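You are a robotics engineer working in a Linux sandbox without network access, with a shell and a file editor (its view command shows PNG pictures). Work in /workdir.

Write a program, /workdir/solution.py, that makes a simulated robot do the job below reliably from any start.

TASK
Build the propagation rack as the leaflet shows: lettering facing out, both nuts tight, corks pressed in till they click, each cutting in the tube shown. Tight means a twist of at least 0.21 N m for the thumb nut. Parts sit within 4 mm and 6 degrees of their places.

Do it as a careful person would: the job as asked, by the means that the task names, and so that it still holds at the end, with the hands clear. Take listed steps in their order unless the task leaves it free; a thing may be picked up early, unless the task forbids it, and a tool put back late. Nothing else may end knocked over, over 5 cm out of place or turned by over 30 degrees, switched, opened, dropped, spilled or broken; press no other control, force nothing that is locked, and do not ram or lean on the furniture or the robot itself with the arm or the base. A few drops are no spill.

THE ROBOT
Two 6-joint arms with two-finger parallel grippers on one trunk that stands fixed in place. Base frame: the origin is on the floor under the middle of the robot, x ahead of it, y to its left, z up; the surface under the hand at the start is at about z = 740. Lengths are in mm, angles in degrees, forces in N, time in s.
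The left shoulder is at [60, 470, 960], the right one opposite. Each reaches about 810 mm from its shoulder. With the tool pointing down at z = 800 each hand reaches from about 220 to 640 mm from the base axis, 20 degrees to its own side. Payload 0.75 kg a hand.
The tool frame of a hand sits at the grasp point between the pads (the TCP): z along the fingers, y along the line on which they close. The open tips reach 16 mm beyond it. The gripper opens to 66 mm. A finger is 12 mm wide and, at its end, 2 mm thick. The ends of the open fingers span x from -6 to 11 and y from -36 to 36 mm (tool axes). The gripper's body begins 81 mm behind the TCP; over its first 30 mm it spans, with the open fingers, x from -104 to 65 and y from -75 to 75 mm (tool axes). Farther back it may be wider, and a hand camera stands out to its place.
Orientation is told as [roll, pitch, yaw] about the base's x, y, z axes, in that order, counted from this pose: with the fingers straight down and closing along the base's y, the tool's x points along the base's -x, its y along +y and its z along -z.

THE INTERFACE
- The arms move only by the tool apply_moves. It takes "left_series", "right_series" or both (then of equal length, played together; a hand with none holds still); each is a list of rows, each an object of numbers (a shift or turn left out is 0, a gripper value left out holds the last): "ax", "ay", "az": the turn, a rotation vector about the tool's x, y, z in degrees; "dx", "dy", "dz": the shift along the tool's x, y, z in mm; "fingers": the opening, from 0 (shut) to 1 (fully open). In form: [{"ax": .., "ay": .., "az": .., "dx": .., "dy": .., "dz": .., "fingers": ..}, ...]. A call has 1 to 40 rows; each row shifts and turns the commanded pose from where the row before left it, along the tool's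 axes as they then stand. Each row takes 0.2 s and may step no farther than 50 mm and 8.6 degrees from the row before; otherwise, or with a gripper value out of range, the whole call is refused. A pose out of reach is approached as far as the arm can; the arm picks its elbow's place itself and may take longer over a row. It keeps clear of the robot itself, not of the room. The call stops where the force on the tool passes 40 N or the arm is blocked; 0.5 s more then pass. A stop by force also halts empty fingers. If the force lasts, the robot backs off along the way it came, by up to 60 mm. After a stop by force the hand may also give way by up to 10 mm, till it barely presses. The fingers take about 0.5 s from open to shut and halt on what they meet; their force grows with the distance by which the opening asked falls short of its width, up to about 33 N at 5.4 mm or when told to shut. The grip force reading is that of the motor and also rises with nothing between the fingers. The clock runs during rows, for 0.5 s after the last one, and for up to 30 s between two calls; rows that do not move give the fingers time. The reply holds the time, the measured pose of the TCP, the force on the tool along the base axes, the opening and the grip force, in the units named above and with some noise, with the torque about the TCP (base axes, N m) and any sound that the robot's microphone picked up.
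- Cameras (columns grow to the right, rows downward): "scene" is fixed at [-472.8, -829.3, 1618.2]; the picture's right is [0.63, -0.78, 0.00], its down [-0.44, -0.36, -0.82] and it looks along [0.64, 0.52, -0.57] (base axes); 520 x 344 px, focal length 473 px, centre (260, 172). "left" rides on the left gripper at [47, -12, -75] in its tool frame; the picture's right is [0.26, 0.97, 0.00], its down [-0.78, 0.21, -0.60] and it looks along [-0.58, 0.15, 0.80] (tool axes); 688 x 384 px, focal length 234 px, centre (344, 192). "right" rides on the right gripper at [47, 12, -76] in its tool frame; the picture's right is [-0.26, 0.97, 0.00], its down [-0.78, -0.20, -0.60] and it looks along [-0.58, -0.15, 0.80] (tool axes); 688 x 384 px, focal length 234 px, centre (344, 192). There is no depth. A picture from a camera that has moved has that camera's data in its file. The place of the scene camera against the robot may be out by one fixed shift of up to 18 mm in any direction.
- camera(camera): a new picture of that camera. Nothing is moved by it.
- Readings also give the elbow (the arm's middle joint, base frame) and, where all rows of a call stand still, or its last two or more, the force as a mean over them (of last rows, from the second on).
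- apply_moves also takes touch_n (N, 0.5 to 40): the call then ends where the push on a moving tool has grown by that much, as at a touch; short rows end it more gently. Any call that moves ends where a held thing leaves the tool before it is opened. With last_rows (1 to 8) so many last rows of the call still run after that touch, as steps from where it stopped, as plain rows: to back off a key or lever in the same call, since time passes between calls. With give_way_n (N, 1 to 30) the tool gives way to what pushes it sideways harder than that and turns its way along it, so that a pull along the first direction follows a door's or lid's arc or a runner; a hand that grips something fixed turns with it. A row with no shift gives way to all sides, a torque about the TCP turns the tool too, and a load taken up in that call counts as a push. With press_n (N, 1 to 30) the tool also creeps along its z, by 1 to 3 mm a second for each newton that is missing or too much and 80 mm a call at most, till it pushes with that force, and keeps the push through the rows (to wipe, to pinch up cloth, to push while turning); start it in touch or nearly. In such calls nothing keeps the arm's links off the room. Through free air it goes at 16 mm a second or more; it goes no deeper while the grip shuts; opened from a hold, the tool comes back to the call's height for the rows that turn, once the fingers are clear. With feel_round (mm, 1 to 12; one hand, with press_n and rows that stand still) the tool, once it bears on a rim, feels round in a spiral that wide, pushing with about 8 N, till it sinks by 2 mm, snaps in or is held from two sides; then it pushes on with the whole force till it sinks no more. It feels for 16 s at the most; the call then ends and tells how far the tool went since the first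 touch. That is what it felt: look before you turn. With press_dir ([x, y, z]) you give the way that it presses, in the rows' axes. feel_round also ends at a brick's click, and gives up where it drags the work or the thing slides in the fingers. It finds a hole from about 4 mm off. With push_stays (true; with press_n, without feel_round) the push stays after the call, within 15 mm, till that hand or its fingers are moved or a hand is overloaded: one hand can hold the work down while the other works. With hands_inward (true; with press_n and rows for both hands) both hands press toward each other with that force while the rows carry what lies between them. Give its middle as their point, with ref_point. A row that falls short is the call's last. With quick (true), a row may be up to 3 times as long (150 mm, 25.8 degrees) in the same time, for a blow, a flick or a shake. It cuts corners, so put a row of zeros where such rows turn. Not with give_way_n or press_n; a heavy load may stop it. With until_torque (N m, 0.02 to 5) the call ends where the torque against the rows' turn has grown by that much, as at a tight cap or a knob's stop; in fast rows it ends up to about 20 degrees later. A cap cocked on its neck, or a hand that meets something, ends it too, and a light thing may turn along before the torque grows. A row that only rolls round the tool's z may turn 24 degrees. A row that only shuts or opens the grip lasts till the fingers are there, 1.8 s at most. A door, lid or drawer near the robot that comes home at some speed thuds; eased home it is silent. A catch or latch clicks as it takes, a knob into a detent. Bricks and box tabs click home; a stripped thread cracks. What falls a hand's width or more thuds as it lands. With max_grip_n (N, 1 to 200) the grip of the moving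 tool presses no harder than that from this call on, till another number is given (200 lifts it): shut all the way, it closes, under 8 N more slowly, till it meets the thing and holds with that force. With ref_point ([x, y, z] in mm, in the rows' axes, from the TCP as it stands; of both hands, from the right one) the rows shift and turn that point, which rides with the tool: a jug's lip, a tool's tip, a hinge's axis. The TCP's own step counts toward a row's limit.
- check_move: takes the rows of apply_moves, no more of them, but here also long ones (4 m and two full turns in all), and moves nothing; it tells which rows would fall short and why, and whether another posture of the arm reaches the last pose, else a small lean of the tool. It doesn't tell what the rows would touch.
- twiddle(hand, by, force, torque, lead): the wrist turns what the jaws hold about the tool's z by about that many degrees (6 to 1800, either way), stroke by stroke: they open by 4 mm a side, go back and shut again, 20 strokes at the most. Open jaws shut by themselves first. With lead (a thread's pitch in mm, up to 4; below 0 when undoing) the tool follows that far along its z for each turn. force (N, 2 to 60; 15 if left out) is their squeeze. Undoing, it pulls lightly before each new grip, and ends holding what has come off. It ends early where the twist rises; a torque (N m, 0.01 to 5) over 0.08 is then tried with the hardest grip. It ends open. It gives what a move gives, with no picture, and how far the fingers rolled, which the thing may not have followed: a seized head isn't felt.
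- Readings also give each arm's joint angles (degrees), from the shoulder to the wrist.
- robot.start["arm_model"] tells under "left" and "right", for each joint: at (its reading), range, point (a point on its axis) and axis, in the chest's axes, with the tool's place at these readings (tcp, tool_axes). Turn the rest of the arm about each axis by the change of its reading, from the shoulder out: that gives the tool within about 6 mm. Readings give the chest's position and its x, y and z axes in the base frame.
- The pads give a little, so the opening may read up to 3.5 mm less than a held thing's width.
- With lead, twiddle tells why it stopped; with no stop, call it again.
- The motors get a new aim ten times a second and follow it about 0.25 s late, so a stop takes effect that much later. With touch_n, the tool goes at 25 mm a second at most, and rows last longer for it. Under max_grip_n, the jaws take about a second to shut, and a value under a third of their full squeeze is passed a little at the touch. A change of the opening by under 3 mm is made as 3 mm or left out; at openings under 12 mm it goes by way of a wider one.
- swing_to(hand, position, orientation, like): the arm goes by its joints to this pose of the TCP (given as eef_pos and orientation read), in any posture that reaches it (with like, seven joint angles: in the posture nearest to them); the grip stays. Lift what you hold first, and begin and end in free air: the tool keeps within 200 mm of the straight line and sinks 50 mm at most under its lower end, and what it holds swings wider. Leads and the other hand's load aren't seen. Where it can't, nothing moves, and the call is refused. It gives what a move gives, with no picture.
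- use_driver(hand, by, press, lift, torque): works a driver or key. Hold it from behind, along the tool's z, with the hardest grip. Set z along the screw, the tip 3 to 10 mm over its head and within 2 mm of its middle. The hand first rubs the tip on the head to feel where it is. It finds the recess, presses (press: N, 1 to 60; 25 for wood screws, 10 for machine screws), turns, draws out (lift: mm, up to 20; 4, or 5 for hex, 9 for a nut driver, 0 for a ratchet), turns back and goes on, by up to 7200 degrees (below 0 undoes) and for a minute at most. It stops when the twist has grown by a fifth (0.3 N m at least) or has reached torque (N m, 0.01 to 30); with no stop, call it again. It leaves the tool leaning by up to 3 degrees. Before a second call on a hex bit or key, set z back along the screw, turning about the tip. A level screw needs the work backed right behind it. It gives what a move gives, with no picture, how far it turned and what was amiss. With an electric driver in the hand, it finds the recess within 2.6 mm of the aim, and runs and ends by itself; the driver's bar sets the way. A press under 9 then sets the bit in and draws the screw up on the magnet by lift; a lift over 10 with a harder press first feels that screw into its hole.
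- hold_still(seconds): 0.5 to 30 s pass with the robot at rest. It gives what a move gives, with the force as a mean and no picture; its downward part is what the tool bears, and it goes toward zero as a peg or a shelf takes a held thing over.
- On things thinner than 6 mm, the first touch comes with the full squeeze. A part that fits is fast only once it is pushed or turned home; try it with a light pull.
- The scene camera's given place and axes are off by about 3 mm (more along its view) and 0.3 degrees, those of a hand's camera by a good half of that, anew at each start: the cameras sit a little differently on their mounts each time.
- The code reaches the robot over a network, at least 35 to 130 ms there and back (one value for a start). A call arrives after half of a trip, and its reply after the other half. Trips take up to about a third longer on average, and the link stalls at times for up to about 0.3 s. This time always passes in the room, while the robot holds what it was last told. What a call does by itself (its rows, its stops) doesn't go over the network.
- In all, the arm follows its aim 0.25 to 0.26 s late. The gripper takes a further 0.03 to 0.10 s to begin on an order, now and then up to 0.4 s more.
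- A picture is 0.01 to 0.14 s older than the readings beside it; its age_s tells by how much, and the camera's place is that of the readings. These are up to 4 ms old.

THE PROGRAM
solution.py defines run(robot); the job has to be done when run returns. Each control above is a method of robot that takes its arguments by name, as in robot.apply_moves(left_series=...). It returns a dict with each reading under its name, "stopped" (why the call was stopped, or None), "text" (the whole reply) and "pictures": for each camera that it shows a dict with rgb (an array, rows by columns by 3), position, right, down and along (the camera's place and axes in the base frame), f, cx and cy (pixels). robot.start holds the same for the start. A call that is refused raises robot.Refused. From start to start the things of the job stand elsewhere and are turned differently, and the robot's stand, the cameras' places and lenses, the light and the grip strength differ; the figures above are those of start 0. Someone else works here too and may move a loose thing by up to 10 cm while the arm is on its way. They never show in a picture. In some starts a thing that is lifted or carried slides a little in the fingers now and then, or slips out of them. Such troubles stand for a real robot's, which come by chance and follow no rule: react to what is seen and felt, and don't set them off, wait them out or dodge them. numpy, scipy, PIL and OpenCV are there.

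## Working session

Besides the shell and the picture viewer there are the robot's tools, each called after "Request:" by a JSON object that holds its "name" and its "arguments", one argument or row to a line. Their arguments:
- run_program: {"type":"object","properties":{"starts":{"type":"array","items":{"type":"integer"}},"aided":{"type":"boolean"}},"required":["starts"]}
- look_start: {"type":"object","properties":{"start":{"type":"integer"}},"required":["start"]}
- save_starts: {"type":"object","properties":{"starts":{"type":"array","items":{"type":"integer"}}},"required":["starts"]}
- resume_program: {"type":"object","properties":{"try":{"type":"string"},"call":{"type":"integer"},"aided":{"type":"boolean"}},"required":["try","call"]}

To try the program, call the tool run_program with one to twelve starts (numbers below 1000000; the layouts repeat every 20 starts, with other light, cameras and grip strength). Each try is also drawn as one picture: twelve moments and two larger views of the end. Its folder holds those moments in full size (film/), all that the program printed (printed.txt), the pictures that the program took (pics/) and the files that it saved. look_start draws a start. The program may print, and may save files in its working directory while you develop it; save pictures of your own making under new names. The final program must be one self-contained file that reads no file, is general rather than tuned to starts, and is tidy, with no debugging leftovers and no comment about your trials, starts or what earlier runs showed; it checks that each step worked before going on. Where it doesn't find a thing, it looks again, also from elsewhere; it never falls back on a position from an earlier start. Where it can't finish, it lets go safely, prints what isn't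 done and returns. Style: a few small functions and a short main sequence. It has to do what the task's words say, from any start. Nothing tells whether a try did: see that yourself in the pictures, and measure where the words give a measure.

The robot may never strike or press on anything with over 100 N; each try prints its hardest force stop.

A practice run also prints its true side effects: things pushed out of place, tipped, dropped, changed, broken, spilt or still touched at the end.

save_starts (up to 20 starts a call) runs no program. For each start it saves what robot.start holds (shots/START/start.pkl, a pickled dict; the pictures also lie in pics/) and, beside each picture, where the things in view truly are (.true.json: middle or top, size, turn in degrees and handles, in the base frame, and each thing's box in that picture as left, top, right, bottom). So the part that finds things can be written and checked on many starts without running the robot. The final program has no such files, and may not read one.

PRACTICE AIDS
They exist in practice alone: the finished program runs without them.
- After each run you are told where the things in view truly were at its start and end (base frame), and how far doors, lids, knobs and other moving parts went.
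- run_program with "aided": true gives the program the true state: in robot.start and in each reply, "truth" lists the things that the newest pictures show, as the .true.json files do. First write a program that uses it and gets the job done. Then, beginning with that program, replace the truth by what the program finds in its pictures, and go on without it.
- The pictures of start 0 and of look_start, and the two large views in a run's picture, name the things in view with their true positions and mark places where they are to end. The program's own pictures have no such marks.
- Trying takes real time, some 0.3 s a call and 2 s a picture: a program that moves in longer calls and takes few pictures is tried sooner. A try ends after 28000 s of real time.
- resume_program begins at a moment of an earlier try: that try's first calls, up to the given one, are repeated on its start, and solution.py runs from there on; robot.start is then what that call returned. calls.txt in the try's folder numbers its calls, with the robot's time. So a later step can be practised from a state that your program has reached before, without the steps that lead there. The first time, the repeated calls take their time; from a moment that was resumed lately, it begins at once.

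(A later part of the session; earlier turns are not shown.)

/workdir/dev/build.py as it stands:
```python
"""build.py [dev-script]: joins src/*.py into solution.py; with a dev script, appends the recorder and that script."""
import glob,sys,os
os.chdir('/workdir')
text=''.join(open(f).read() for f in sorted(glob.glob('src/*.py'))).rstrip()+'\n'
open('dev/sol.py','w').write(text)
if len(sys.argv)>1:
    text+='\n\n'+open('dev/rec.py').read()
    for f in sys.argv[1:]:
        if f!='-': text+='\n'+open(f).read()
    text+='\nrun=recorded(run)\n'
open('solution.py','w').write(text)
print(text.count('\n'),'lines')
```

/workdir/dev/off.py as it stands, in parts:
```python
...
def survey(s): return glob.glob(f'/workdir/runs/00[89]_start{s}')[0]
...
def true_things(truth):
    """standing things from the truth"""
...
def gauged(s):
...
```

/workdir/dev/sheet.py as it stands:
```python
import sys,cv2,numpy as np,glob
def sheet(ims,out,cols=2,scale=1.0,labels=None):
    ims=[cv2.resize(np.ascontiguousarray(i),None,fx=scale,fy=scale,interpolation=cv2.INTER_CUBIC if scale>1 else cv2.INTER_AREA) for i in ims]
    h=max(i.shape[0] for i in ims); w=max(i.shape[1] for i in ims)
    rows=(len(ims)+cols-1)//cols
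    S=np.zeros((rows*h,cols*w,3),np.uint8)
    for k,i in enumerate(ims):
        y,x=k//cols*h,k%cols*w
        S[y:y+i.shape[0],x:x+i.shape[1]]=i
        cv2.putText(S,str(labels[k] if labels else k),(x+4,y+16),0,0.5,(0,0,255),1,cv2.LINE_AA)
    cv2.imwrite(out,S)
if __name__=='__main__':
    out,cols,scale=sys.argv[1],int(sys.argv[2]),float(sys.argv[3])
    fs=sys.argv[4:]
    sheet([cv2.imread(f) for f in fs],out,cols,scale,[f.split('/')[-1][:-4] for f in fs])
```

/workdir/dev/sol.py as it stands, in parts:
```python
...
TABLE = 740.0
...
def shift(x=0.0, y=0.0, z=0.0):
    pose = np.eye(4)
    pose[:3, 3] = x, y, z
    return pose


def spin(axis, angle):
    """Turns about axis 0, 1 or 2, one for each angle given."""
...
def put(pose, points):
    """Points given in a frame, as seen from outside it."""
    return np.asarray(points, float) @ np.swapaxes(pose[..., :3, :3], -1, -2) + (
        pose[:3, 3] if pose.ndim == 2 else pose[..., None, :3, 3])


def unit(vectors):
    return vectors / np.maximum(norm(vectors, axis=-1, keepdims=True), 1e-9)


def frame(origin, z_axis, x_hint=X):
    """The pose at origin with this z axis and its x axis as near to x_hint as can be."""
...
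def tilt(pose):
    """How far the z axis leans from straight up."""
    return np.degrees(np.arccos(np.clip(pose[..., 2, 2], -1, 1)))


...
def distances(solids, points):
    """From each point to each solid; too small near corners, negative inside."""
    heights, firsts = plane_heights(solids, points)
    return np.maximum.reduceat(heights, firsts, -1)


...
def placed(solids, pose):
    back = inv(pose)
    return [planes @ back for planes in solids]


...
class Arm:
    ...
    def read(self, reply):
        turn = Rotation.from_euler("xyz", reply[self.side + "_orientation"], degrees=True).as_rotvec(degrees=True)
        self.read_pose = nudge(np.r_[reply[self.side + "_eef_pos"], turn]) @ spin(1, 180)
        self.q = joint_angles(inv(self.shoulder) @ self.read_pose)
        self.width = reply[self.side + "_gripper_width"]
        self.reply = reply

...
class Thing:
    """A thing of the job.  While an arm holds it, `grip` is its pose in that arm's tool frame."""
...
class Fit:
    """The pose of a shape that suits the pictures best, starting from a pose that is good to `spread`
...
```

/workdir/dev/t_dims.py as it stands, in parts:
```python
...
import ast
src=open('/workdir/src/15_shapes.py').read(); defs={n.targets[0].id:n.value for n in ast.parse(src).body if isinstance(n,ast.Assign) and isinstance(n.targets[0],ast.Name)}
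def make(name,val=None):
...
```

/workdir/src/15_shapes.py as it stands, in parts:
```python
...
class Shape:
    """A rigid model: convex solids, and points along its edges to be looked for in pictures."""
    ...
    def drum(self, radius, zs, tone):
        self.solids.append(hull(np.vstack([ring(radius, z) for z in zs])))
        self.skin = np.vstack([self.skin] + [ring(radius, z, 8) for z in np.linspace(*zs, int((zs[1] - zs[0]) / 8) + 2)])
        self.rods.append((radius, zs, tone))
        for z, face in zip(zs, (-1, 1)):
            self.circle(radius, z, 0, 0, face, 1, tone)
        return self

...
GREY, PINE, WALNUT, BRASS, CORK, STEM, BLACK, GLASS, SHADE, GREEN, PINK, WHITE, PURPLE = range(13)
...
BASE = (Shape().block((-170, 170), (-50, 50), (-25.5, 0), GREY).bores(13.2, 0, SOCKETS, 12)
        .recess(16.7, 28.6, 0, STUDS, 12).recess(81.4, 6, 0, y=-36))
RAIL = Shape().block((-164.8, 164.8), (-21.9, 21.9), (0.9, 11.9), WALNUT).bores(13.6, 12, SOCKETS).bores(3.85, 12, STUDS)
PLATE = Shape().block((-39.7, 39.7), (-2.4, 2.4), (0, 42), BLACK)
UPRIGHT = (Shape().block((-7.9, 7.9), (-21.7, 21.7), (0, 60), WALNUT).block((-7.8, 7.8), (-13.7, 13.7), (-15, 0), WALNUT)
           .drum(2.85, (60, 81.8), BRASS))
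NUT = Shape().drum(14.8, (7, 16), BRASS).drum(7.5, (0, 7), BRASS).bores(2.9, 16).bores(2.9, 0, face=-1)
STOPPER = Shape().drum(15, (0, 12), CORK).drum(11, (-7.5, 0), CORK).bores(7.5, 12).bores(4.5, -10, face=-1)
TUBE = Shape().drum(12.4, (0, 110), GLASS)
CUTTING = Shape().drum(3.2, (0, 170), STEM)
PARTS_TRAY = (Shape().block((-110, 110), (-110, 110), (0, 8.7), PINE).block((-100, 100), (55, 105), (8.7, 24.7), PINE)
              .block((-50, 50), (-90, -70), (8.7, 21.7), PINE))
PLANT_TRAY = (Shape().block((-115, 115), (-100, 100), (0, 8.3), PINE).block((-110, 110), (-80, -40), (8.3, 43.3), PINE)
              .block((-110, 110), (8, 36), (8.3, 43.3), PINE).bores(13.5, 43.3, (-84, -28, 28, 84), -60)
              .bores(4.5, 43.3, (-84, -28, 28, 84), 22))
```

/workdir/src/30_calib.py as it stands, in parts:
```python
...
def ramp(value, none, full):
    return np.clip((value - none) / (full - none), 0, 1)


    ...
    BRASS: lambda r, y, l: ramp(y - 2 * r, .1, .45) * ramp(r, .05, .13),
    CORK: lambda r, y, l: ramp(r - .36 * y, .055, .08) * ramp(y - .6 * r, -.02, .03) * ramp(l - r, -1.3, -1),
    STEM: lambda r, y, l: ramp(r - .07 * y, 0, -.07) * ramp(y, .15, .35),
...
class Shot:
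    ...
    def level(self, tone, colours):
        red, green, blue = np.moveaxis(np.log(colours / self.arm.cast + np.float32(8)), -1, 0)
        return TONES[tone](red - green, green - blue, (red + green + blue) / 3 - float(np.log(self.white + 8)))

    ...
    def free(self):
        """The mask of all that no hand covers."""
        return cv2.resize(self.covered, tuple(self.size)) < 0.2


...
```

View /workdir/v/a.png

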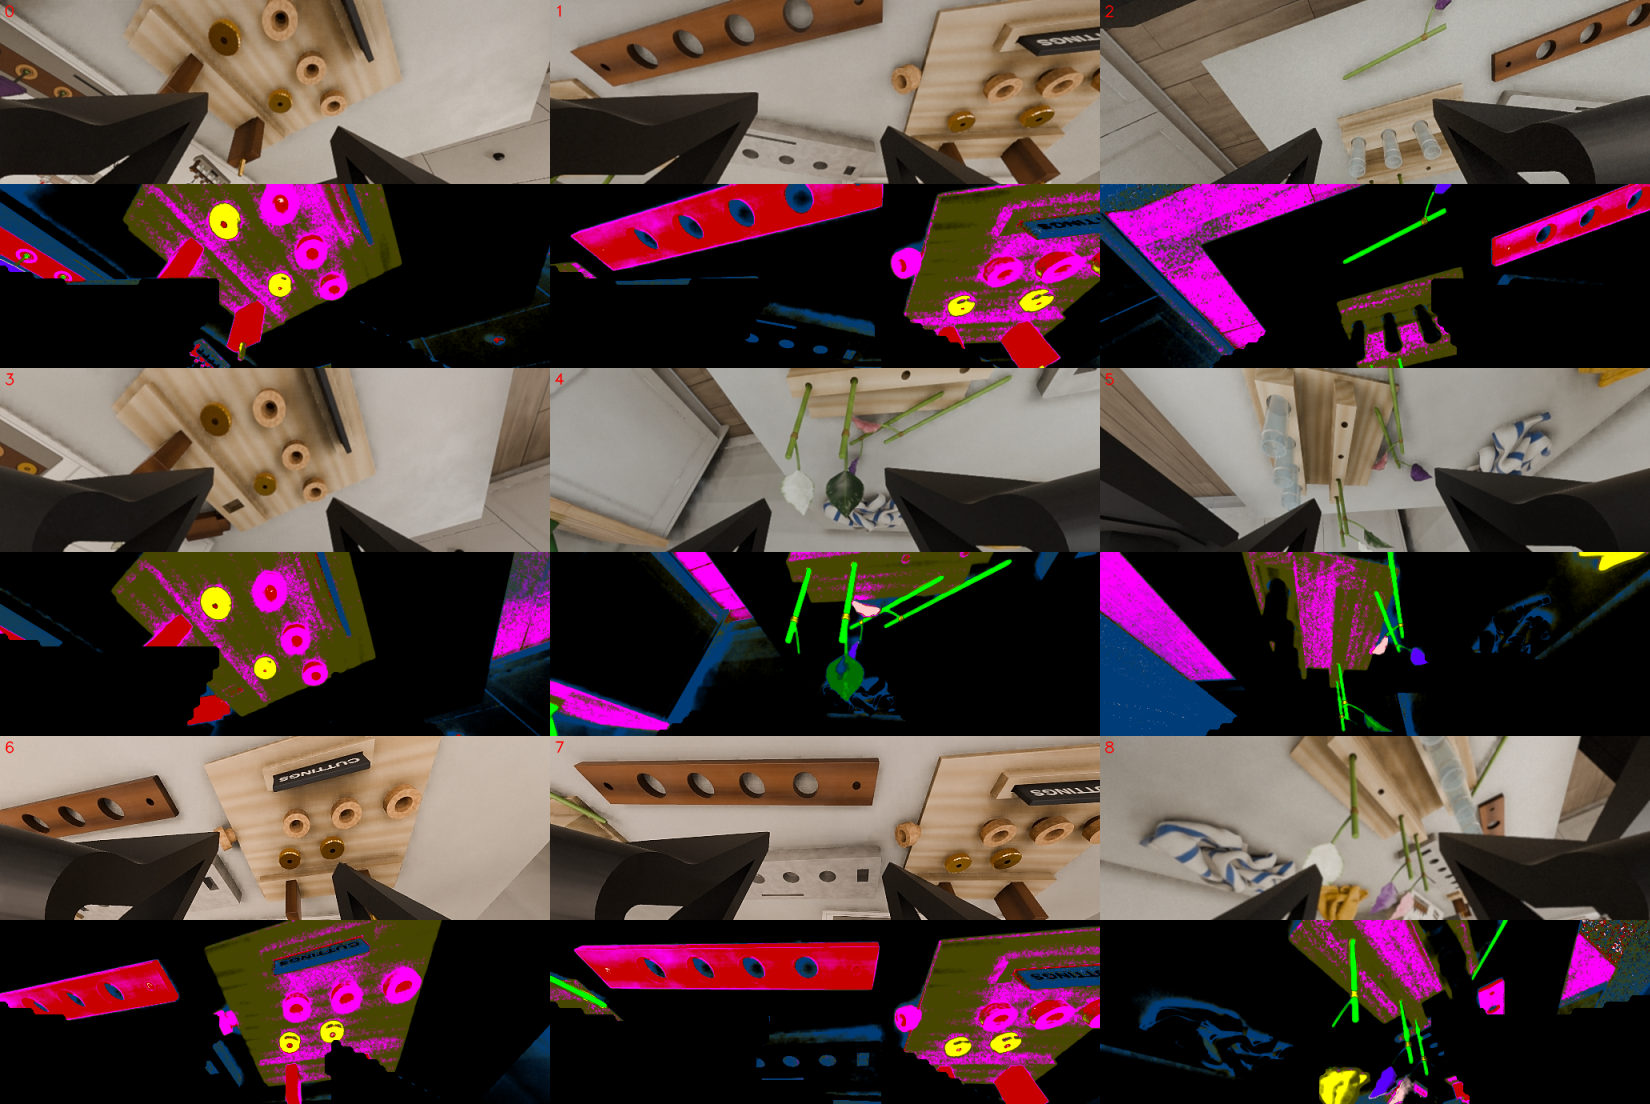

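```bash
cd /workdir; python3 - <<'E'
p='/workdir/src/30_calib.py'; s=open(p).read()
s=s.replace("ramp(r - .36 * y, .055, .08) * ramp(y - .6 * r, -.02, .03) * ramp(l - r, -1.3, -1)","ramp(r - .22 * y + .11 * l, .06, .1) * ramp(y - .6 * r, -.02, .03) * ramp(l - r, -1.4, -1.1)")
open(p,'w').write(s)
p='/workdir/src/15_shapes.py'; s=open(p).read()
s=s.replace("CUTTING = Shape().drum(3.2, (0, 170), STEM)","""CUTTING = Shape().drum(3.2, (0, 170), STEM).drum(3.8, (136, 143), BRASS)
STALK = np.linspace((0, 9, 143), (0, 27, 157), 6)     # of the leaf, which stands off toward y
LEAF = np.array([(0, 36, 172), (-9, 42, 180), (9, 42, 180), (0, 48, 184), (-8, 55, 189), (8, 55, 189), (0, 62, 191)])""")
open(p,'w').write(s)
E
cat > src/50_find.py <<'E'
# ---------------------------------------------------------------- finding the things

TABLE_AREA = np.array([[150.0, -760.0], [790.0, 640.0]])
LIES_FLAT = {BASE: (0, 26.5), RAIL: (12, 12), PARTS_TRAY: (8.7, 8.7), PLANT_TRAY: (8.3, 8.3)}  # top face: z, height
ENOUGH = {BASE: .45, RAIL: .55, PARTS_TRAY: .35, PLANT_TRAY: .35, PLATE: .45, UPRIGHT: .5, NUT: .55, STOPPER: .5,
          TUBE: .33, CUTTING: .5}    # the least match of a thing that is truly there


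def votes(shots, tone, points):
    """For each point of a grid, the share of the pictures that show this tone there."""
    flat = np.ascontiguousarray(points, np.float32).reshape(-1, points.shape[-2], 3)
    tally = np.zeros(flat.shape[:2] + (2,), np.float32)
    for shot in shots:
        layers = np.dstack([shot.level(tone, cv2.blur(shot.rgb, (2, 2))), np.ones(shot.rgb.shape[:2])]) * shot.free()[..., None]
        lens = np.array([[shot.f, 0, shot.centre[0] + .5], [0, shot.f, shot.centre[1] + .5], [0, 0, 1]])
        u, v, depth = cv2.split(cv2.transform(flat, lens @ inv(shot.pose)[:3]))
        depth = np.maximum(depth, 1)
        seen = cv2.remap(layers.astype(np.float32), u / depth, v / depth, cv2.INTER_LINEAR)
        tally += seen * np.minimum(250 / depth, 1)[..., None] ** 2
    return (tally[..., 0] / (tally[..., 1] + 0.2)).reshape(points.shape[:-1])


def probes(shape, random):
    """Points of a shape that should show its tone, and points around it that should not."""
    if shape is BASE:
        rims = shape.edges[~shape.edges[:, 3].any(1)][::2]
        inward = unit(np.cross(Z, rims[:, 1]))
        return rims[:, 0] + 3 * inward, rims[:, 0] - 7 * inward
    points = random.uniform(shape.skin.min(0) - 11, shape.skin.max(0) + 11, (6000, 3))
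    if shape in LIES_FLAT:
        points[:, 2] = LIES_FLAT[shape][0] - 2
    depth = distances(shape.solids[:1 if shape is CUTTING else 2], points).min(1)
    return points[(depth < -1) & (depth > -12)][:50], points[(depth > 5) & (depth < 11)][:60]


def guesses(shape, volume, origin, random):
    """Poses that put the shape where the votes are, the best first."""
    core, shell = probes(shape, random)
    flat, centre = shape in LIES_FLAT, core.mean(0)
    spots = np.argwhere(volume > 0.5 * volume.max()) * 3 + origin
    padded = np.pad(ndimage.gaussian_filter(volume, 0.6), 1)

    def scores(poses):
        cells = np.clip((put(poses, np.vstack([core, shell])) - origin) / 3 + 1.5, 0, np.array(padded.shape) - 1).astype(int)
        found = padded[cells[..., 0], cells[..., 1], 1 if flat else cells[..., 2]]
        return found[..., :len(core)].mean(-1) - found[..., len(core):].mean(-1)

    def shaken(poses, reach, angle):
        turns = random.normal(0, angle, poses.shape[:-2] + (3,)) * [not flat, not flat, 1]
        change = np.tile(np.eye(4), poses.shape[:-2] + (1, 1))
        change[..., :3, :3] = Rotation.from_rotvec(turns.reshape(-1, 3), degrees=True).as_matrix().reshape(turns.shape + (3,))
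        change[..., :3, 3] = random.normal(0, reach, turns.shape) * [1, 1, not flat]
        return poses @ shift(*centre) @ change @ shift(*-centre)

    if not len(spots):
        return []
    count = 9000
    poses = spin(2, random.uniform(0, 360, count))
    if not flat:
        lean = np.where(random.random(count) < 0.8, random.normal(90, 20, count), random.uniform(0, 180, count))
        poses = poses @ spin(0, lean) @ spin(2, random.uniform(0, 360, count))
    poses[:, :3, 3] = random.choice(spots, count) - np.einsum("nij,nj->ni", poses[:, :3, :3], random.choice(core, count))
    poses = poses[np.argsort(-scores(poses))[:40]]
    for reach in (6, 4, 3, 2, 1.5, 1, 1, .6):
        tries = shaken(np.repeat(poses[:, None], 30, 1), reach, np.degrees(reach / np.ptp(core, axis=0).max() * 1.5))
        tries[:, 0] = poses
        poses = tries[np.arange(len(poses)), scores(tries).argmax(1)]
    if flat:
        poses[:, 2, 3] = TABLE + LIES_FLAT[shape][1] - LIES_FLAT[shape][0]
    return poses[np.argsort(-scores(poses))]


def variants(shape, pose):
    """The poses that look much like this one from afar."""
    middle = shape.skin.mean(0)
    if shape in (PARTS_TRAY, PLANT_TRAY):
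        return [pose @ spin(2, angle) for angle in (0, 90, 180, 270)]
    if shape is BASE:
        return [pose, pose @ shift(y=12) @ spin(2, 180) @ shift(y=-12)]
    if shape in (NUT, STOPPER):
        at = put(pose, middle)
        axes = [Z] + [spin(2, angle)[:3, 0] - 0.25 * Z for angle in range(0, 360, 30)] + [-Z, Z + pose[:3, 2] * np.sign(pose[2, 2])]
        return [frame(at, axis) @ shift(*-middle) for axis in axes]
    middle = np.array([0, 0, {UPRIGHT: 24, CUTTING: 85, PLATE: 21}.get(shape, 0)])
    return [pose] if shape is RAIL else [pose, pose @ shift(*middle) @ spin(0, 180) @ shift(*-middle)]


def clear_views(shots, points, count):
    """The pictures that show the most of these points from nearest."""
    def worth(shot):
        pixels = shot.pixels(points)
        inside = shot.inside(pixels)
        cells = pixels[inside].astype(int) // 8
        return ((1 - shot.covered[cells[:, 1], cells[:, 0]]) / norm(points[inside] - shot.eye, axis=1)).sum()
    return sorted(shots, key=worth, reverse=True)[:count]


def refit(thing, pose, shots, world, loose=1.0):
    """Fits a thing that lies or stands near this pose."""
    shape = thing.shape
    round_ = shape in (NUT, STOPPER, TUBE, CUTTING)
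    if shape in LIES_FLAT:
        spread = [2.5 * loose, 2.5 * loose, 1.5, .3, .3, 1.2 * loose]
    else:
        lean = np.degrees(2.5 / np.ptp(shape.skin, axis=0).max()) * loose * 1.5
        spread = [2 * loose] * 3 + [lean, lean, 0 if round_ else 3 * loose]
    return Fit(shape, pose, clear_views(shots, put(pose, shape.skin[::3]), 7), spread,
               [other for other in world if other is not thing and other.pose is not None],
               pose @ shift(*shape.skin.mean(0)))


def is_there(thing, fit):
    return fit.match > ENOUGH[thing.shape] and fit.seen > 8


def search(things, shots, world, area=TABLE_AREA):
    """Looks for these things, all of one shape, in an area of the table; those it finds get a pose."""
    shape, random = things[0].shape, np.random.default_rng(1)
    heights = [TABLE + LIES_FLAT[shape][1]] if shape in LIES_FLAT else np.arange(
        TABLE + 1, TABLE + (40 if shape in (NUT, STOPPER) else 80), 3)
    grid = np.stack(np.meshgrid(*[np.arange(*ends, 3) for ends in area.T], heights, indexing="ij"), -1).astype(np.float32)
    volume = votes(shots, SHADE if shape is BASE else shape.tones[0], grid.swapaxes(1, 2)).swapaxes(1, 2)

    def rub_out(solids, margin):
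        strong = volume > 0.15
        volume[strong] *= distances(solids, grid[strong]).min(1) > margin

    for other in world:
        if other.pose is not None and not other.arm:
            rub_out(placed(other.shape.solids, other.pose), 3 if other.shape.tones[0] == shape.tones[0] else -1)
    for thing in things:
        for _ in range(4):
            poses = guesses(shape, volume, grid[0, 0, 0], random)
            if not len(poses):
                return
            fits = []
            for pose in variants(shape, poses[0]):
                fits.append(refit(thing, pose, shots, world, 1.3))
                if shape in (NUT, STOPPER) and fits[-1].match > 0.75:
                    break
            best = refit(thing, max(fits, key=lambda fit: fit.match).pose, shots, world, 0.6)
            note(thing.name, put(best.pose, shape.skin.mean(0)), tilt(best.pose), best.match, best.seen, np.array([f.match for f in fits]))
            rub_out(placed(shape.solids, best.pose if is_there(thing, best) else poses[0]), 3)
            if is_there(thing, best):
                thing.pose = best.pose
                break


def note(*words):
    pass


E
cat > dev/t_find.py <<'E'
from off import *
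sol.note=lambda *a:LOG.append(a)
NAMES={'base':'rack base','rail':'rack rail','plate':'name plate','upright':'rack upright','nut':'thumb nut','cork':'bored cork','cutting':'cutting'}
for s in map(int,sys.argv[1:]):
    arms,shots,truth=gauged(s); shots=shots[:24]; world=[]; LOG=[]; T=[]
    tt=true_things(truth)
    for name,shape,n in(('rail',RAIL,1),('base',BASE,1),('ltray',PARTS_TRAY,1),('rtray',PLANT_TRAY,1),('upright',UPRIGHT,2),('nut',NUT,2),('cork',STOPPER,4),('cutting',CUTTING,4)):
        t=time.process_time(); th=[Thing(name,shape) for _ in range(n)]; world+=th
        known=[x for x in tt if x.shape is shape and shape in(UPRIGHT,CUTTING)]
        for a,b in zip(th,known):
            f=refit(a,b.pose,shots,world); a.pose=f.pose
        if th[len(known):]: search(th[len(known):],shots,world)
        T.append(time.process_time()-t)
    print('START',s,np.array(T).round(1),'missing',[t.name for t in world if t.pose is None])
    line=''
    for name,p,ti,m,seen,al in LOG:
        d=min([norm(p[:2]-t['centre'][:2]) for t in truth if NAMES.get(name,'?') in t['name']]+[99])
        if name in('upright','cutting') or ti>3 or m<ENOUGH[[t for t in world if t.name==name][0].shape]+.15 or (d>2 and name not in('cork','ltray','rtray')): print('  ',name,p.round(0),'tilt',round(ti),'m',round(m,2),'seen',round(seen),'d',round(d,1),np.sort(al)[::-1][:3])
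    pickle.dump([(t.name,t.pose) for t in world],open(survey(s)+'/found.pkl','wb'))
E
python3 dev/build.py; export OMP_NUM_THREADS=1 OPENBLAS_NUM_THREADS=1; (python3 dev/t_find.py 0 1 2 3 4 5 6 7 8 9 > v/o1 2>&1 &  python3 dev/t_find.py 10 11 12 13 14 15 16 17 18 19 > v/o2 2>&1; wait); cat v/o1 v/o2
```

```text
760 lines
START 0 [0.4 1.4 0.6 0.7 0.1 4.7 2.7 0.2] missing ['base', 'nut']
   base [ 405. -150.  754.] tilt 0 m 0.43 seen 1546 d 59.7 [0.44 0.29]
   base [171. 109. 754.] tilt 0 m 0.09 seen 1148 d 99 [0.09 0.08]
   base [ 150. -217.  753.] tilt 0 m 0.08 seen 1021 d 99 [0.08 0.07]
   base [173. 463. 754.] tilt 0 m 0.1 seen 624 d 99 [0.1  0.08]
   ltray [385. 255. 749.] tilt 0 m 0.49 seen 1749 d 99 [0.5  0.4  0.39]
   nut [388. 262. 757.] tilt 6 m 0.79 seen 200 d 0.7 [0.79]
   nut [ 743. -101.  750.] tilt 12 m 0.35 seen 171 d 99 [0.38 0.38 0.36]
   nut [ 774. -128.  762.] tilt 108 m 0.43 seen 147 d 99 [0.41 0.39 0.38]
   nut [ 656. -148.  770.] tilt 116 m 0.37 seen 193 d 99 [0.36 0.36 0.3 ]
   nut [ 768. -103.  745.] tilt 16 m 0.37 seen 157 d 99 [0.39 0.35 0.35]
   cork [266.  71. 764.] tilt 105 m 0.27 seen 187 d 99 [0.26 0.24 0.24]
START 1 [ 0.4  0.5  0.6  0.7  0.1  2.8 15.7  2.1] missing ['cork', 'cork']
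   ltray [435. 255. 748.] tilt 0 m 0.42 seen 1738 d 99 [0.43 0.33 0.31]
   rtray [ 419. -400.  755.] tilt 0 m 0.48 seen 2177 d 99 [0.48 0.33 0.13]
   nut [436. 210. 757.] tilt 11 m 0.69 seen 219 d 2.0 [0.68 0.49 0.45]
   nut [436. 300. 756.] tilt 9 m 0.68 seen 200 d 1.6 [0.68 0.52 0.42]
   cork [316. -39. 764.] tilt 97 m 0.24 seen 229 d 99 [0.23 0.23 0.22]
   cork [ 312. -164.  761.] tilt 109 m 0.23 seen 270 d 99 [0.24 0.22 0.21]
   cork [ 310. -102.  759.] tilt 107 m 0.29 seen 190 d 99 [0.28 0.25 0.23]
   cork [315.  22. 767.] tilt 104 m 0.2 seen 307 d 99 [0.2  0.19 0.18]
   cork [ 305. -224.  766.] tilt 104 m 0.21 seen 265 d 99 [0.18 0.17 0.17]
   cork [ 335. -165.  764.] tilt 104 m 0.34 seen 257 d 99 [0.34 0.29 0.25]
   cork [384. 336. 761.] tilt 0 m 0.6 seen 233 d 0.9 [0.6  0.39 0.39]
   cork [318.  49. 761.] tilt 107 m 0.23 seen 320 d 99 [0.22 0.19 0.19]
   cork [ 331. -217.  763.] tilt 87 m 0.32 seen 282 d 99 [0.29 0.25 0.23]
   cork [ 333. -248.  763.] tilt 103 m 0.29 seen 254 d 99 [0.29 0.24 0.22]
   cork [ 337. -100.  764.] tilt 105 m 0.3 seen 281 d 99 [0.3  0.28 0.25]
   cork [ 336. -136.  764.] tilt 104 m 0.3 seen 266 d 99 [0.29 0.28 0.26]
   cork [ 307. -248.  763.] tilt 111 m 0.2 seen 293 d 99 [0.2  0.2  0.19]
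   cork [334.   3. 765.] tilt 95 m 0.21 seen 278 d 99 [0.2  0.2  0.19]
   cork [341. 170. 761.] tilt 1 m 0.53 seen 298 d 72.6 [0.54 0.53 0.3 ]
   cutting [ 339. -283.  753.] tilt 97 m 0.58 seen 411 d 12.1 [0.58 0.57]
START 2 [0.3 0.5 0.6 0.7 0.1 2.1 6.2 2.4] missing []
   nut [487. 399. 758.] tilt 7 m 0.89 seen 204 d 1.6 [0.89]
   nut [740. -39. 773.] tilt 8 m 0.47 seen 136 d 99 [0.49 0.49 0.41]
   nut [487. 310. 758.] tilt 8 m 0.92 seen 211 d 1.4 [0.92]
   cork [419. 228. 754.] tilt 57 m 0.8 seen 282 d 0.6 [0.79 0.53 0.5 ]
   cork [347. -33. 759.] tilt 108 m 0.26 seen 266 d 99 [0.27 0.26 0.2 ]
   cork [339. 146. 764.] tilt 101 m 0.18 seen 267 d 99 [0.19 0.19 0.18]
   cutting [ 300. -294.  761.] tilt 77 m 0.81 seen 347 d 32.8 [0.81 0.76]
START 3 [0.4 0.5 0.6 0.7 3.  2.2 2.6 0.2] missing ['upright']
   upright [584. 387. 749.] tilt 75 m 0.43 seen 397 d 4.6 [0.4  0.34]
   upright [333.  98. 759.] tilt 89 m 0.27 seen 597 d 99 [0.27 0.25]
   upright [ 311. -150.  758.] tilt 83 m 0.23 seen 542 d 99 [0.22 0.19]
   upright [638. 138. 783.] tilt 98 m 0.35 seen 353 d 99 [0.35 0.33]
   nut [437. 260. 757.] tilt 4 m 0.81 seen 172 d 1.2 [0.81]
   nut [733. -45. 754.] tilt 38 m 0.42 seen 169 d 99 [0.42 0.39 0.38]
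START 4 [0.4 0.5 0.6 0.7 2.  2.1 4.2 2.6] missing []
   ltray [488. 355. 748.] tilt 0 m 0.47 seen 1470 d 99 [0.48 0.43 0.41]
   upright [696. 125. 791.] tilt 127 m 0.51 seen 317 d 99 [0.5  0.48]
   nut [487. 310. 757.] tilt 9 m 0.89 seen 197 d 0.6 [0.89]
   nut [ 778. -113.  768.] tilt 15 m 0.53 seen 184 d 99 [0.54 0.49 0.46]
   nut [487. 400. 757.] tilt 9 m 0.88 seen 195 d 0.7 [0.88]
   cork [370. 227. 753.] tilt 4 m 0.54 seen 261 d 99 [0.53 0.51 0.51]
   cutting [ 564. -244.  756.] tilt 82 m 0.83 seen 390 d 37.2 [0.83 0.78]
   cutting [ 569. -312.  748.] tilt 95 m 0.65 seen 310 d 34.5 [0.65 0.62]
START 5 [0.4 0.5 0.6 0.7 0.1 5.2 5.7 0.3] missing ['nut']
   nut [388. 299. 757.] tilt 4 m 0.86 seen 203 d 0.7 [0.86]
   nut [ 775. -104.  747.] tilt 112 m 0.42 seen 151 d 99 [0.43 0.43 0.42]
   nut [ 660. -133.  772.] tilt 106 m 0.43 seen 196 d 99 [0.43 0.41 0.4 ]
   nut [ 676. -132.  748.] tilt 24 m 0.43 seen 197 d 99 [0.45 0.45 0.43]
   nut [ 693. -126.  773.] tilt 109 m 0.44 seen 201 d 99 [0.43 0.43 0.41]
   cork [363. 126. 754.] tilt 91 m 0.58 seen 272 d 99 [0.58 0.39 0.37]
   cork [ 259. -157.  760.] tilt 101 m 0.29 seen 182 d 99 [0.3 0.3 0.3]
   cork [ 266. -214.  766.] tilt 106 m 0.25 seen 222 d 99 [0.26 0.23 0.22]
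START 6 [0.4 0.5 0.6 0.7 0.1 1.3 6.3 2.3] missing []
   nut [437. 350. 757.] tilt 6 m 0.77 seen 174 d 0.7 [0.8]
   nut [437. 260. 757.] tilt 9 m 0.75 seen 174 d 0.8 [0.76]
   cork [ 311. -104.  758.] tilt 103 m 0.28 seen 219 d 99 [0.28 0.26 0.22]
   cork [313.  79. 765.] tilt 100 m 0.18 seen 297 d 99 [0.18 0.18 0.16]
   cork [313. -45. 765.] tilt 101 m 0.26 seen 228 d 99 [0.26 0.23 0.21]
   cutting [ 493. -531.  742.] tilt 90 m 0.55 seen 236 d 35.0 [0.55 0.53]
START 7 [0.3 0.5 0.6 0.7 0.1 1.2 3.8 0.2] missing []
   nut [393. 181. 757.] tilt 5 m 0.85 seen 244 d 0.7 [0.86]
   nut [381. 262. 756.] tilt 6 m 0.81 seen 202 d 0.6 [0.81]
   cork [ 268. -145.  759.] tilt 109 m 0.33 seen 170 d 99 [0.33 0.32 0.28]
   cork [268. -89. 767.] tilt 106 m 0.31 seen 190 d 99 [0.3  0.3  0.28]
START 8 [0.4 0.5 0.6 0.7 0.1 5.8 3.3 2.6] missing ['nut']
   nut [777. -99. 750.] tilt 107 m 0.54 seen 225 d 99 [0.54 0.52 0.52]
   nut [388. 210. 757.] tilt 4 m 0.83 seen 213 d 0.4 [0.85]
   nut [ 781. -127.  750.] tilt 107 m 0.53 seen 141 d 99 [0.52 0.51 0.51]
   nut [ 782. -154.  752.] tilt 104 m 0.44 seen 155 d 99 [0.44 0.39 0.38]
   nut [ 782. -179.  774.] tilt 90 m 0.3 seen 165 d 99 [0.31 0.31 0.3 ]
   nut [ 780. -182.  748.] tilt 105 m 0.38 seen 141 d 99 [0.38 0.36 0.36]
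   cork [ 257. -113.  759.] tilt 113 m 0.29 seen 143 d 99 [0.3  0.28 0.27]
   cutting [ 443. -241.  762.] tilt 77 m 0.89 seen 378 d 33.0 [0.89 0.78]
   cutting [ 505. -357.  748.] tilt 85 m 0.59 seen 358 d 48.9 [0.6  0.58]
   cutting [ 487. -566.  743.] tilt 90 m 0.62 seen 216 d 35.8 [0.62 0.61]
START 9 [0.3 0.4 0.5 0.6 2.1 2.1 3.3 2.3] missing []
   base [469. -84. 754.] tilt 0 m 0.48 seen 1616 d 60.1 [0.48 0.28]
   upright [623. 231. 785.] tilt 99 m 0.52 seen 417 d 99 [0.54 0.46]
   nut [438. 350. 757.] tilt 6 m 0.88 seen 176 d 0.4 [0.88]
   nut [698. -84. 770.] tilt 4 m 0.42 seen 210 d 99 [0.44 0.41 0.41]
   nut [438. 259. 757.] tilt 7 m 0.78 seen 188 d 0.7 [0.8]
   cork [385. 332. 769.] tilt 179 m 0.52 seen 337 d 54.3 [0.52 0.44 0.44]
   cutting [ 269. -279.  743.] tilt 90 m 0.8 seen 334 d 33.5 [0.79 0.78]
START 10 [0.4 0.5 0.6 0.6 0.1 1.2 4.6 0.2] missing []
   nut [384. 320. 756.] tilt 5 m 0.81 seen 192 d 0.2 [0.8]
   cork [ 272. -191.  762.] tilt 178 m 0.24 seen 301 d 99 [0.24 0.24 0.24]
   cork [299. -78. 760.] tilt 101 m 0.26 seen 264 d 99 [0.26 0.23 0.22]
   cork [312. -21. 760.] tilt 97 m 0.24 seen 214 d 99 [0.25 0.23 0.23]
START 11 [0.3 0.5 0.6 2.3 0.1 3.2 3.5 2.2] missing ['rtray']
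   rtray [ 463. -376.  755.] tilt 0 m 0.2 seen 2093 d 99 [0.19 0.17 0.15]
   rtray [ 162. -271.  755.] tilt 0 m 0.12 seen 1576 d 99 [0.11 0.11 0.08]
   rtray [184. -17. 755.] tilt 0 m 0.11 seen 1910 d 99 [0.11 0.11 0.11]
   rtray [196. 265. 755.] tilt 0 m 0.09 seen 1641 d 99 [0.09 0.08 0.07]
   nut [781. -96. 759.] tilt 113 m 0.46 seen 173 d 99 [0.45 0.42 0.41]
   nut [752. -97. 770.] tilt 13 m 0.37 seen 179 d 99 [0.38 0.37 0.37]
   nut [487. 210. 757.] tilt 6 m 0.93 seen 208 d 1.2 [0.93]
   nut [481. 267. 757.] tilt 4 m 0.92 seen 192 d 1.0 [0.9]
   cork [440. 131. 751.] tilt 7 m 0.56 seen 275 d 99 [0.55 0.54 0.51]
   cork [ 351. -136.  762.] tilt 112 m 0.25 seen 281 d 99 [0.22 0.18 0.18]
   cutting [ 341. -340.  749.] tilt 94 m 0.71 seen 349 d 31.8 [0.71 0.67]
START 12 [0.4 0.5 0.6 0.7 0.1 1.2 2.5 2.2] missing []
   nut [437. 260. 757.] tilt 7 m 0.78 seen 172 d 1.4 [0.81]
   nut [439. 313. 757.] tilt 6 m 0.77 seen 172 d 1.4 [0.77]
   cutting [ 459. -521.  743.] tilt 90 m 0.59 seen 187 d 34.8 [0.59 0.57]
START 13 [0.3 0.4 0.5 0.6 2.9 3.5 4.3 3.2] missing ['upright', 'cutting']
   ltray [379. 257. 749.] tilt 0 m 0.44 seen 1770 d 99 [0.44 0.39 0.38]
   upright [526. 278. 754.] tilt 85 m 0.48 seen 488 d 4.6 [0.49 0.32]
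   upright [636. 196. 762.] tilt 136 m 0.47 seen 306 d 99 [0.45 0.42]
   upright [ 263. -242.  767.] tilt 100 m 0.24 seen 512 d 99 [0.25 0.24]
   upright [631. 136. 792.] tilt 103 m 0.33 seen 411 d 99 [0.33 0.29]
   nut [392. 351. 757.] tilt 9 m 0.66 seen 181 d 1.2 [0.64 0.46 0.43]
   nut [ 659. -137.  768.] tilt 100 m 0.33 seen 197 d 99 [0.32 0.32 0.3 ]
   nut [383. 302. 757.] tilt 10 m 0.67 seen 180 d 0.7 [0.66 0.55 0.48]
   cork [255.  22. 761.] tilt 105 m 0.29 seen 146 d 99 [0.3  0.28 0.28]
   cutting [ 440. -580.  742.] tilt 89 m 0.42 seen 234 d 35.2 [0.41 0.41]
   cutting [ 438. -503.  774.] tilt 65 m 0.31 seen 84 d 42.4 [0.32 0.31]
   cutting [ 421. -468.  780.] tilt 119 m 0.31 seen 96 d 44.2 [0.27 0.24]
   cutting [ 438. -500.  793.] tilt 71 m 0.32 seen 100 d 45.3 [0.31 0.31]
START 14 [0.4 0.5 0.6 0.7 0.1 1.2 4.1 0.2] missing []
   ltray [488. 355. 749.] tilt 0 m 0.45 seen 1438 d 99 [0.45 0.4  0.37]
   rtray [ 462. -314.  755.] tilt 0 m 0.48 seen 2433 d 99 [0.48 0.21 0.1 ]
   nut [487. 310. 757.] tilt 9 m 0.82 seen 214 d 0.9 [0.83]
   nut [487. 399. 758.] tilt 9 m 0.79 seen 203 d 1.0 [0.8]
   cork [452. 228. 757.] tilt 104 m 0.51 seen 254 d 6.9 [0.53 0.51 0.49]
START 15 [0.4 0.5 0.6 2.3 2.3 1.1 1.6 0.2] missing ['rtray']
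   rtray [ 466. -344.  754.] tilt 0 m 0.21 seen 2086 d 99 [0.19 0.17 0.13]
   rtray [ 165. -275.  754.] tilt 0 m 0.09 seen 1561 d 99 [0.09 0.09 0.06]
   rtray [214. -34. 754.] tilt 0 m 0.1 seen 1918 d 99 [0.1  0.08 0.07]
   rtray [199. 174. 755.] tilt 0 m 0.1 seen 1793 d 99 [0.1  0.08 0.06]
   upright [693. 128. 793.] tilt 105 m 0.42 seen 391 d 99 [0.42 0.4 ]
   upright [649. 380. 764.] tilt 86 m 0.73 seen 417 d 3.9 [0.7  0.39]
   nut [487. 318. 757.] tilt 9 m 0.86 seen 202 d 1.3 [0.86]
   nut [484. 405. 757.] tilt 8 m 0.82 seen 195 d 1.5 [0.83]
START 16 [0.4 0.5 0.6 0.7 0.1 1.3 7.9 0.2] missing ['cork']
   base [ 447. -179.  754.] tilt 0 m 0.47 seen 1496 d 59.8 [0.47 0.28]
   nut [434. 160. 757.] tilt 6 m 0.83 seen 207 d 3.9 [0.83]
   nut [427. 225. 756.] tilt 4 m 0.77 seen 219 d 4.0 [0.76]
   cork [308.   3. 765.] tilt 110 m 0.23 seen 222 d 99 [0.22 0.21 0.21]
   cork [ 295. -185.  765.] tilt 95 m 0.24 seen 278 d 99 [0.24 0.2  0.19]
   cork [ 299. -125.  763.] tilt 111 m 0.2 seen 263 d 99 [0.2  0.19 0.18]
   cork [300. -68. 760.] tilt 101 m 0.26 seen 210 d 99 [0.26 0.22 0.21]
   cork [ 317. -245.  764.] tilt 108 m 0.25 seen 298 d 99 [0.23 0.2  0.2 ]
START 17 [0.4 0.5 0.6 0.7 2.2 1.3 3.7 2.4] missing []
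   upright [626. 467. 747.] tilt 90 m 0.73 seen 370 d 3.7 [0.73 0.58]
   nut [488. 284. 757.] tilt 8 m 0.91 seen 209 d 0.3 [0.91]
   nut [487. 350. 757.] tilt 8 m 0.89 seen 198 d 0.3 [0.89]
   cork [382. -12. 759.] tilt 109 m 0.31 seen 252 d 99 [0.3  0.3  0.21]
   cutting [ 362. -214.  761.] tilt 78 m 0.77 seen 406 d 30.6 [0.76 0.73]
START 18 [0.4 1.4 0.6 0.7 3.1 1.1 4.4 0.3] missing ['base', 'upright']
   base [ 464. -148.  754.] tilt 0 m 0.34 seen 1519 d 99 [0.34 0.22]
   base [ 145. -265.  753.] tilt 0 m 0.12 seen 989 d 99 [0.12 0.07]
   base [146. 317. 752.] tilt 0 m 0.15 seen 893 d 99 [0.15 0.09]
   base [147.  59. 753.] tilt 0 m 0.13 seen 1144 d 99 [0.13 0.09]
   rtray [ 403. -358.  755.] tilt 0 m 0.45 seen 2297 d 99 [0.45 0.29 0.11]
   upright [620. 154. 790.] tilt 84 m 0.46 seen 476 d 99 [0.46 0.45]
   upright [569. 344. 753.] tilt 95 m 0.36 seen 395 d 7.1 [0.38 0.3 ]
   upright [574. 340. 772.] tilt 84 m 0.31 seen 457 d 5.1 [0.3 0.3]
   upright [ 317. -151.  761.] tilt 88 m 0.2 seen 571 d 99 [0.18 0.15]
   nut [437. 350. 757.] tilt 4 m 0.79 seen 202 d 0.9 [0.8]
   nut [442. 240. 757.] tilt 9 m 0.76 seen 174 d 1.0 [0.81]
   cork [308. -32. 760.] tilt 104 m 0.26 seen 192 d 99 [0.25 0.23 0.22]
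   cork [315.  91. 765.] tilt 97 m 0.25 seen 282 d 99 [0.25 0.23 0.21]
START 19 [0.4 0.5 0.6 2.2 2.1 2.  5.3 0.2] missing ['rtray']
   rtray [ 438. -467.  752.] tilt 0 m 0.23 seen 1461 d 99 [0.23 0.22 0.17]
   rtray [ 189. -156.  758.] tilt 0 m 0.17 seen 1666 d 99 [0.17 0.14 0.13]
   rtray [159. 102. 753.] tilt 0 m 0.15 seen 1669 d 99 [0.15 0.14 0.13]
   rtray [174. 307. 753.] tilt 0 m 0.12 seen 1565 d 99 [0.12 0.11 0.1 ]
   upright [593. 191. 747.] tilt 90 m 0.76 seen 612 d 3.6 [0.76 0.58]
   nut [436. 163. 757.] tilt 9 m 0.8 seen 216 d 1.2 [0.79]
   nut [438. 233. 757.] tilt 7 m 0.74 seen 200 d 1.2 [0.74 0.73 0.51]
   cork [302. -69. 767.] tilt 102 m 0.24 seen 249 d 99 [0.24 0.21 0.19]
   cork [ 291. -192.  766.] tilt 99 m 0.25 seen 266 d 99 [0.25 0.23 0.21]
   cork [ 296. -131.  757.] tilt 112 m 0.27 seen 265 d 99 [0.26 0.23 0.23]
```

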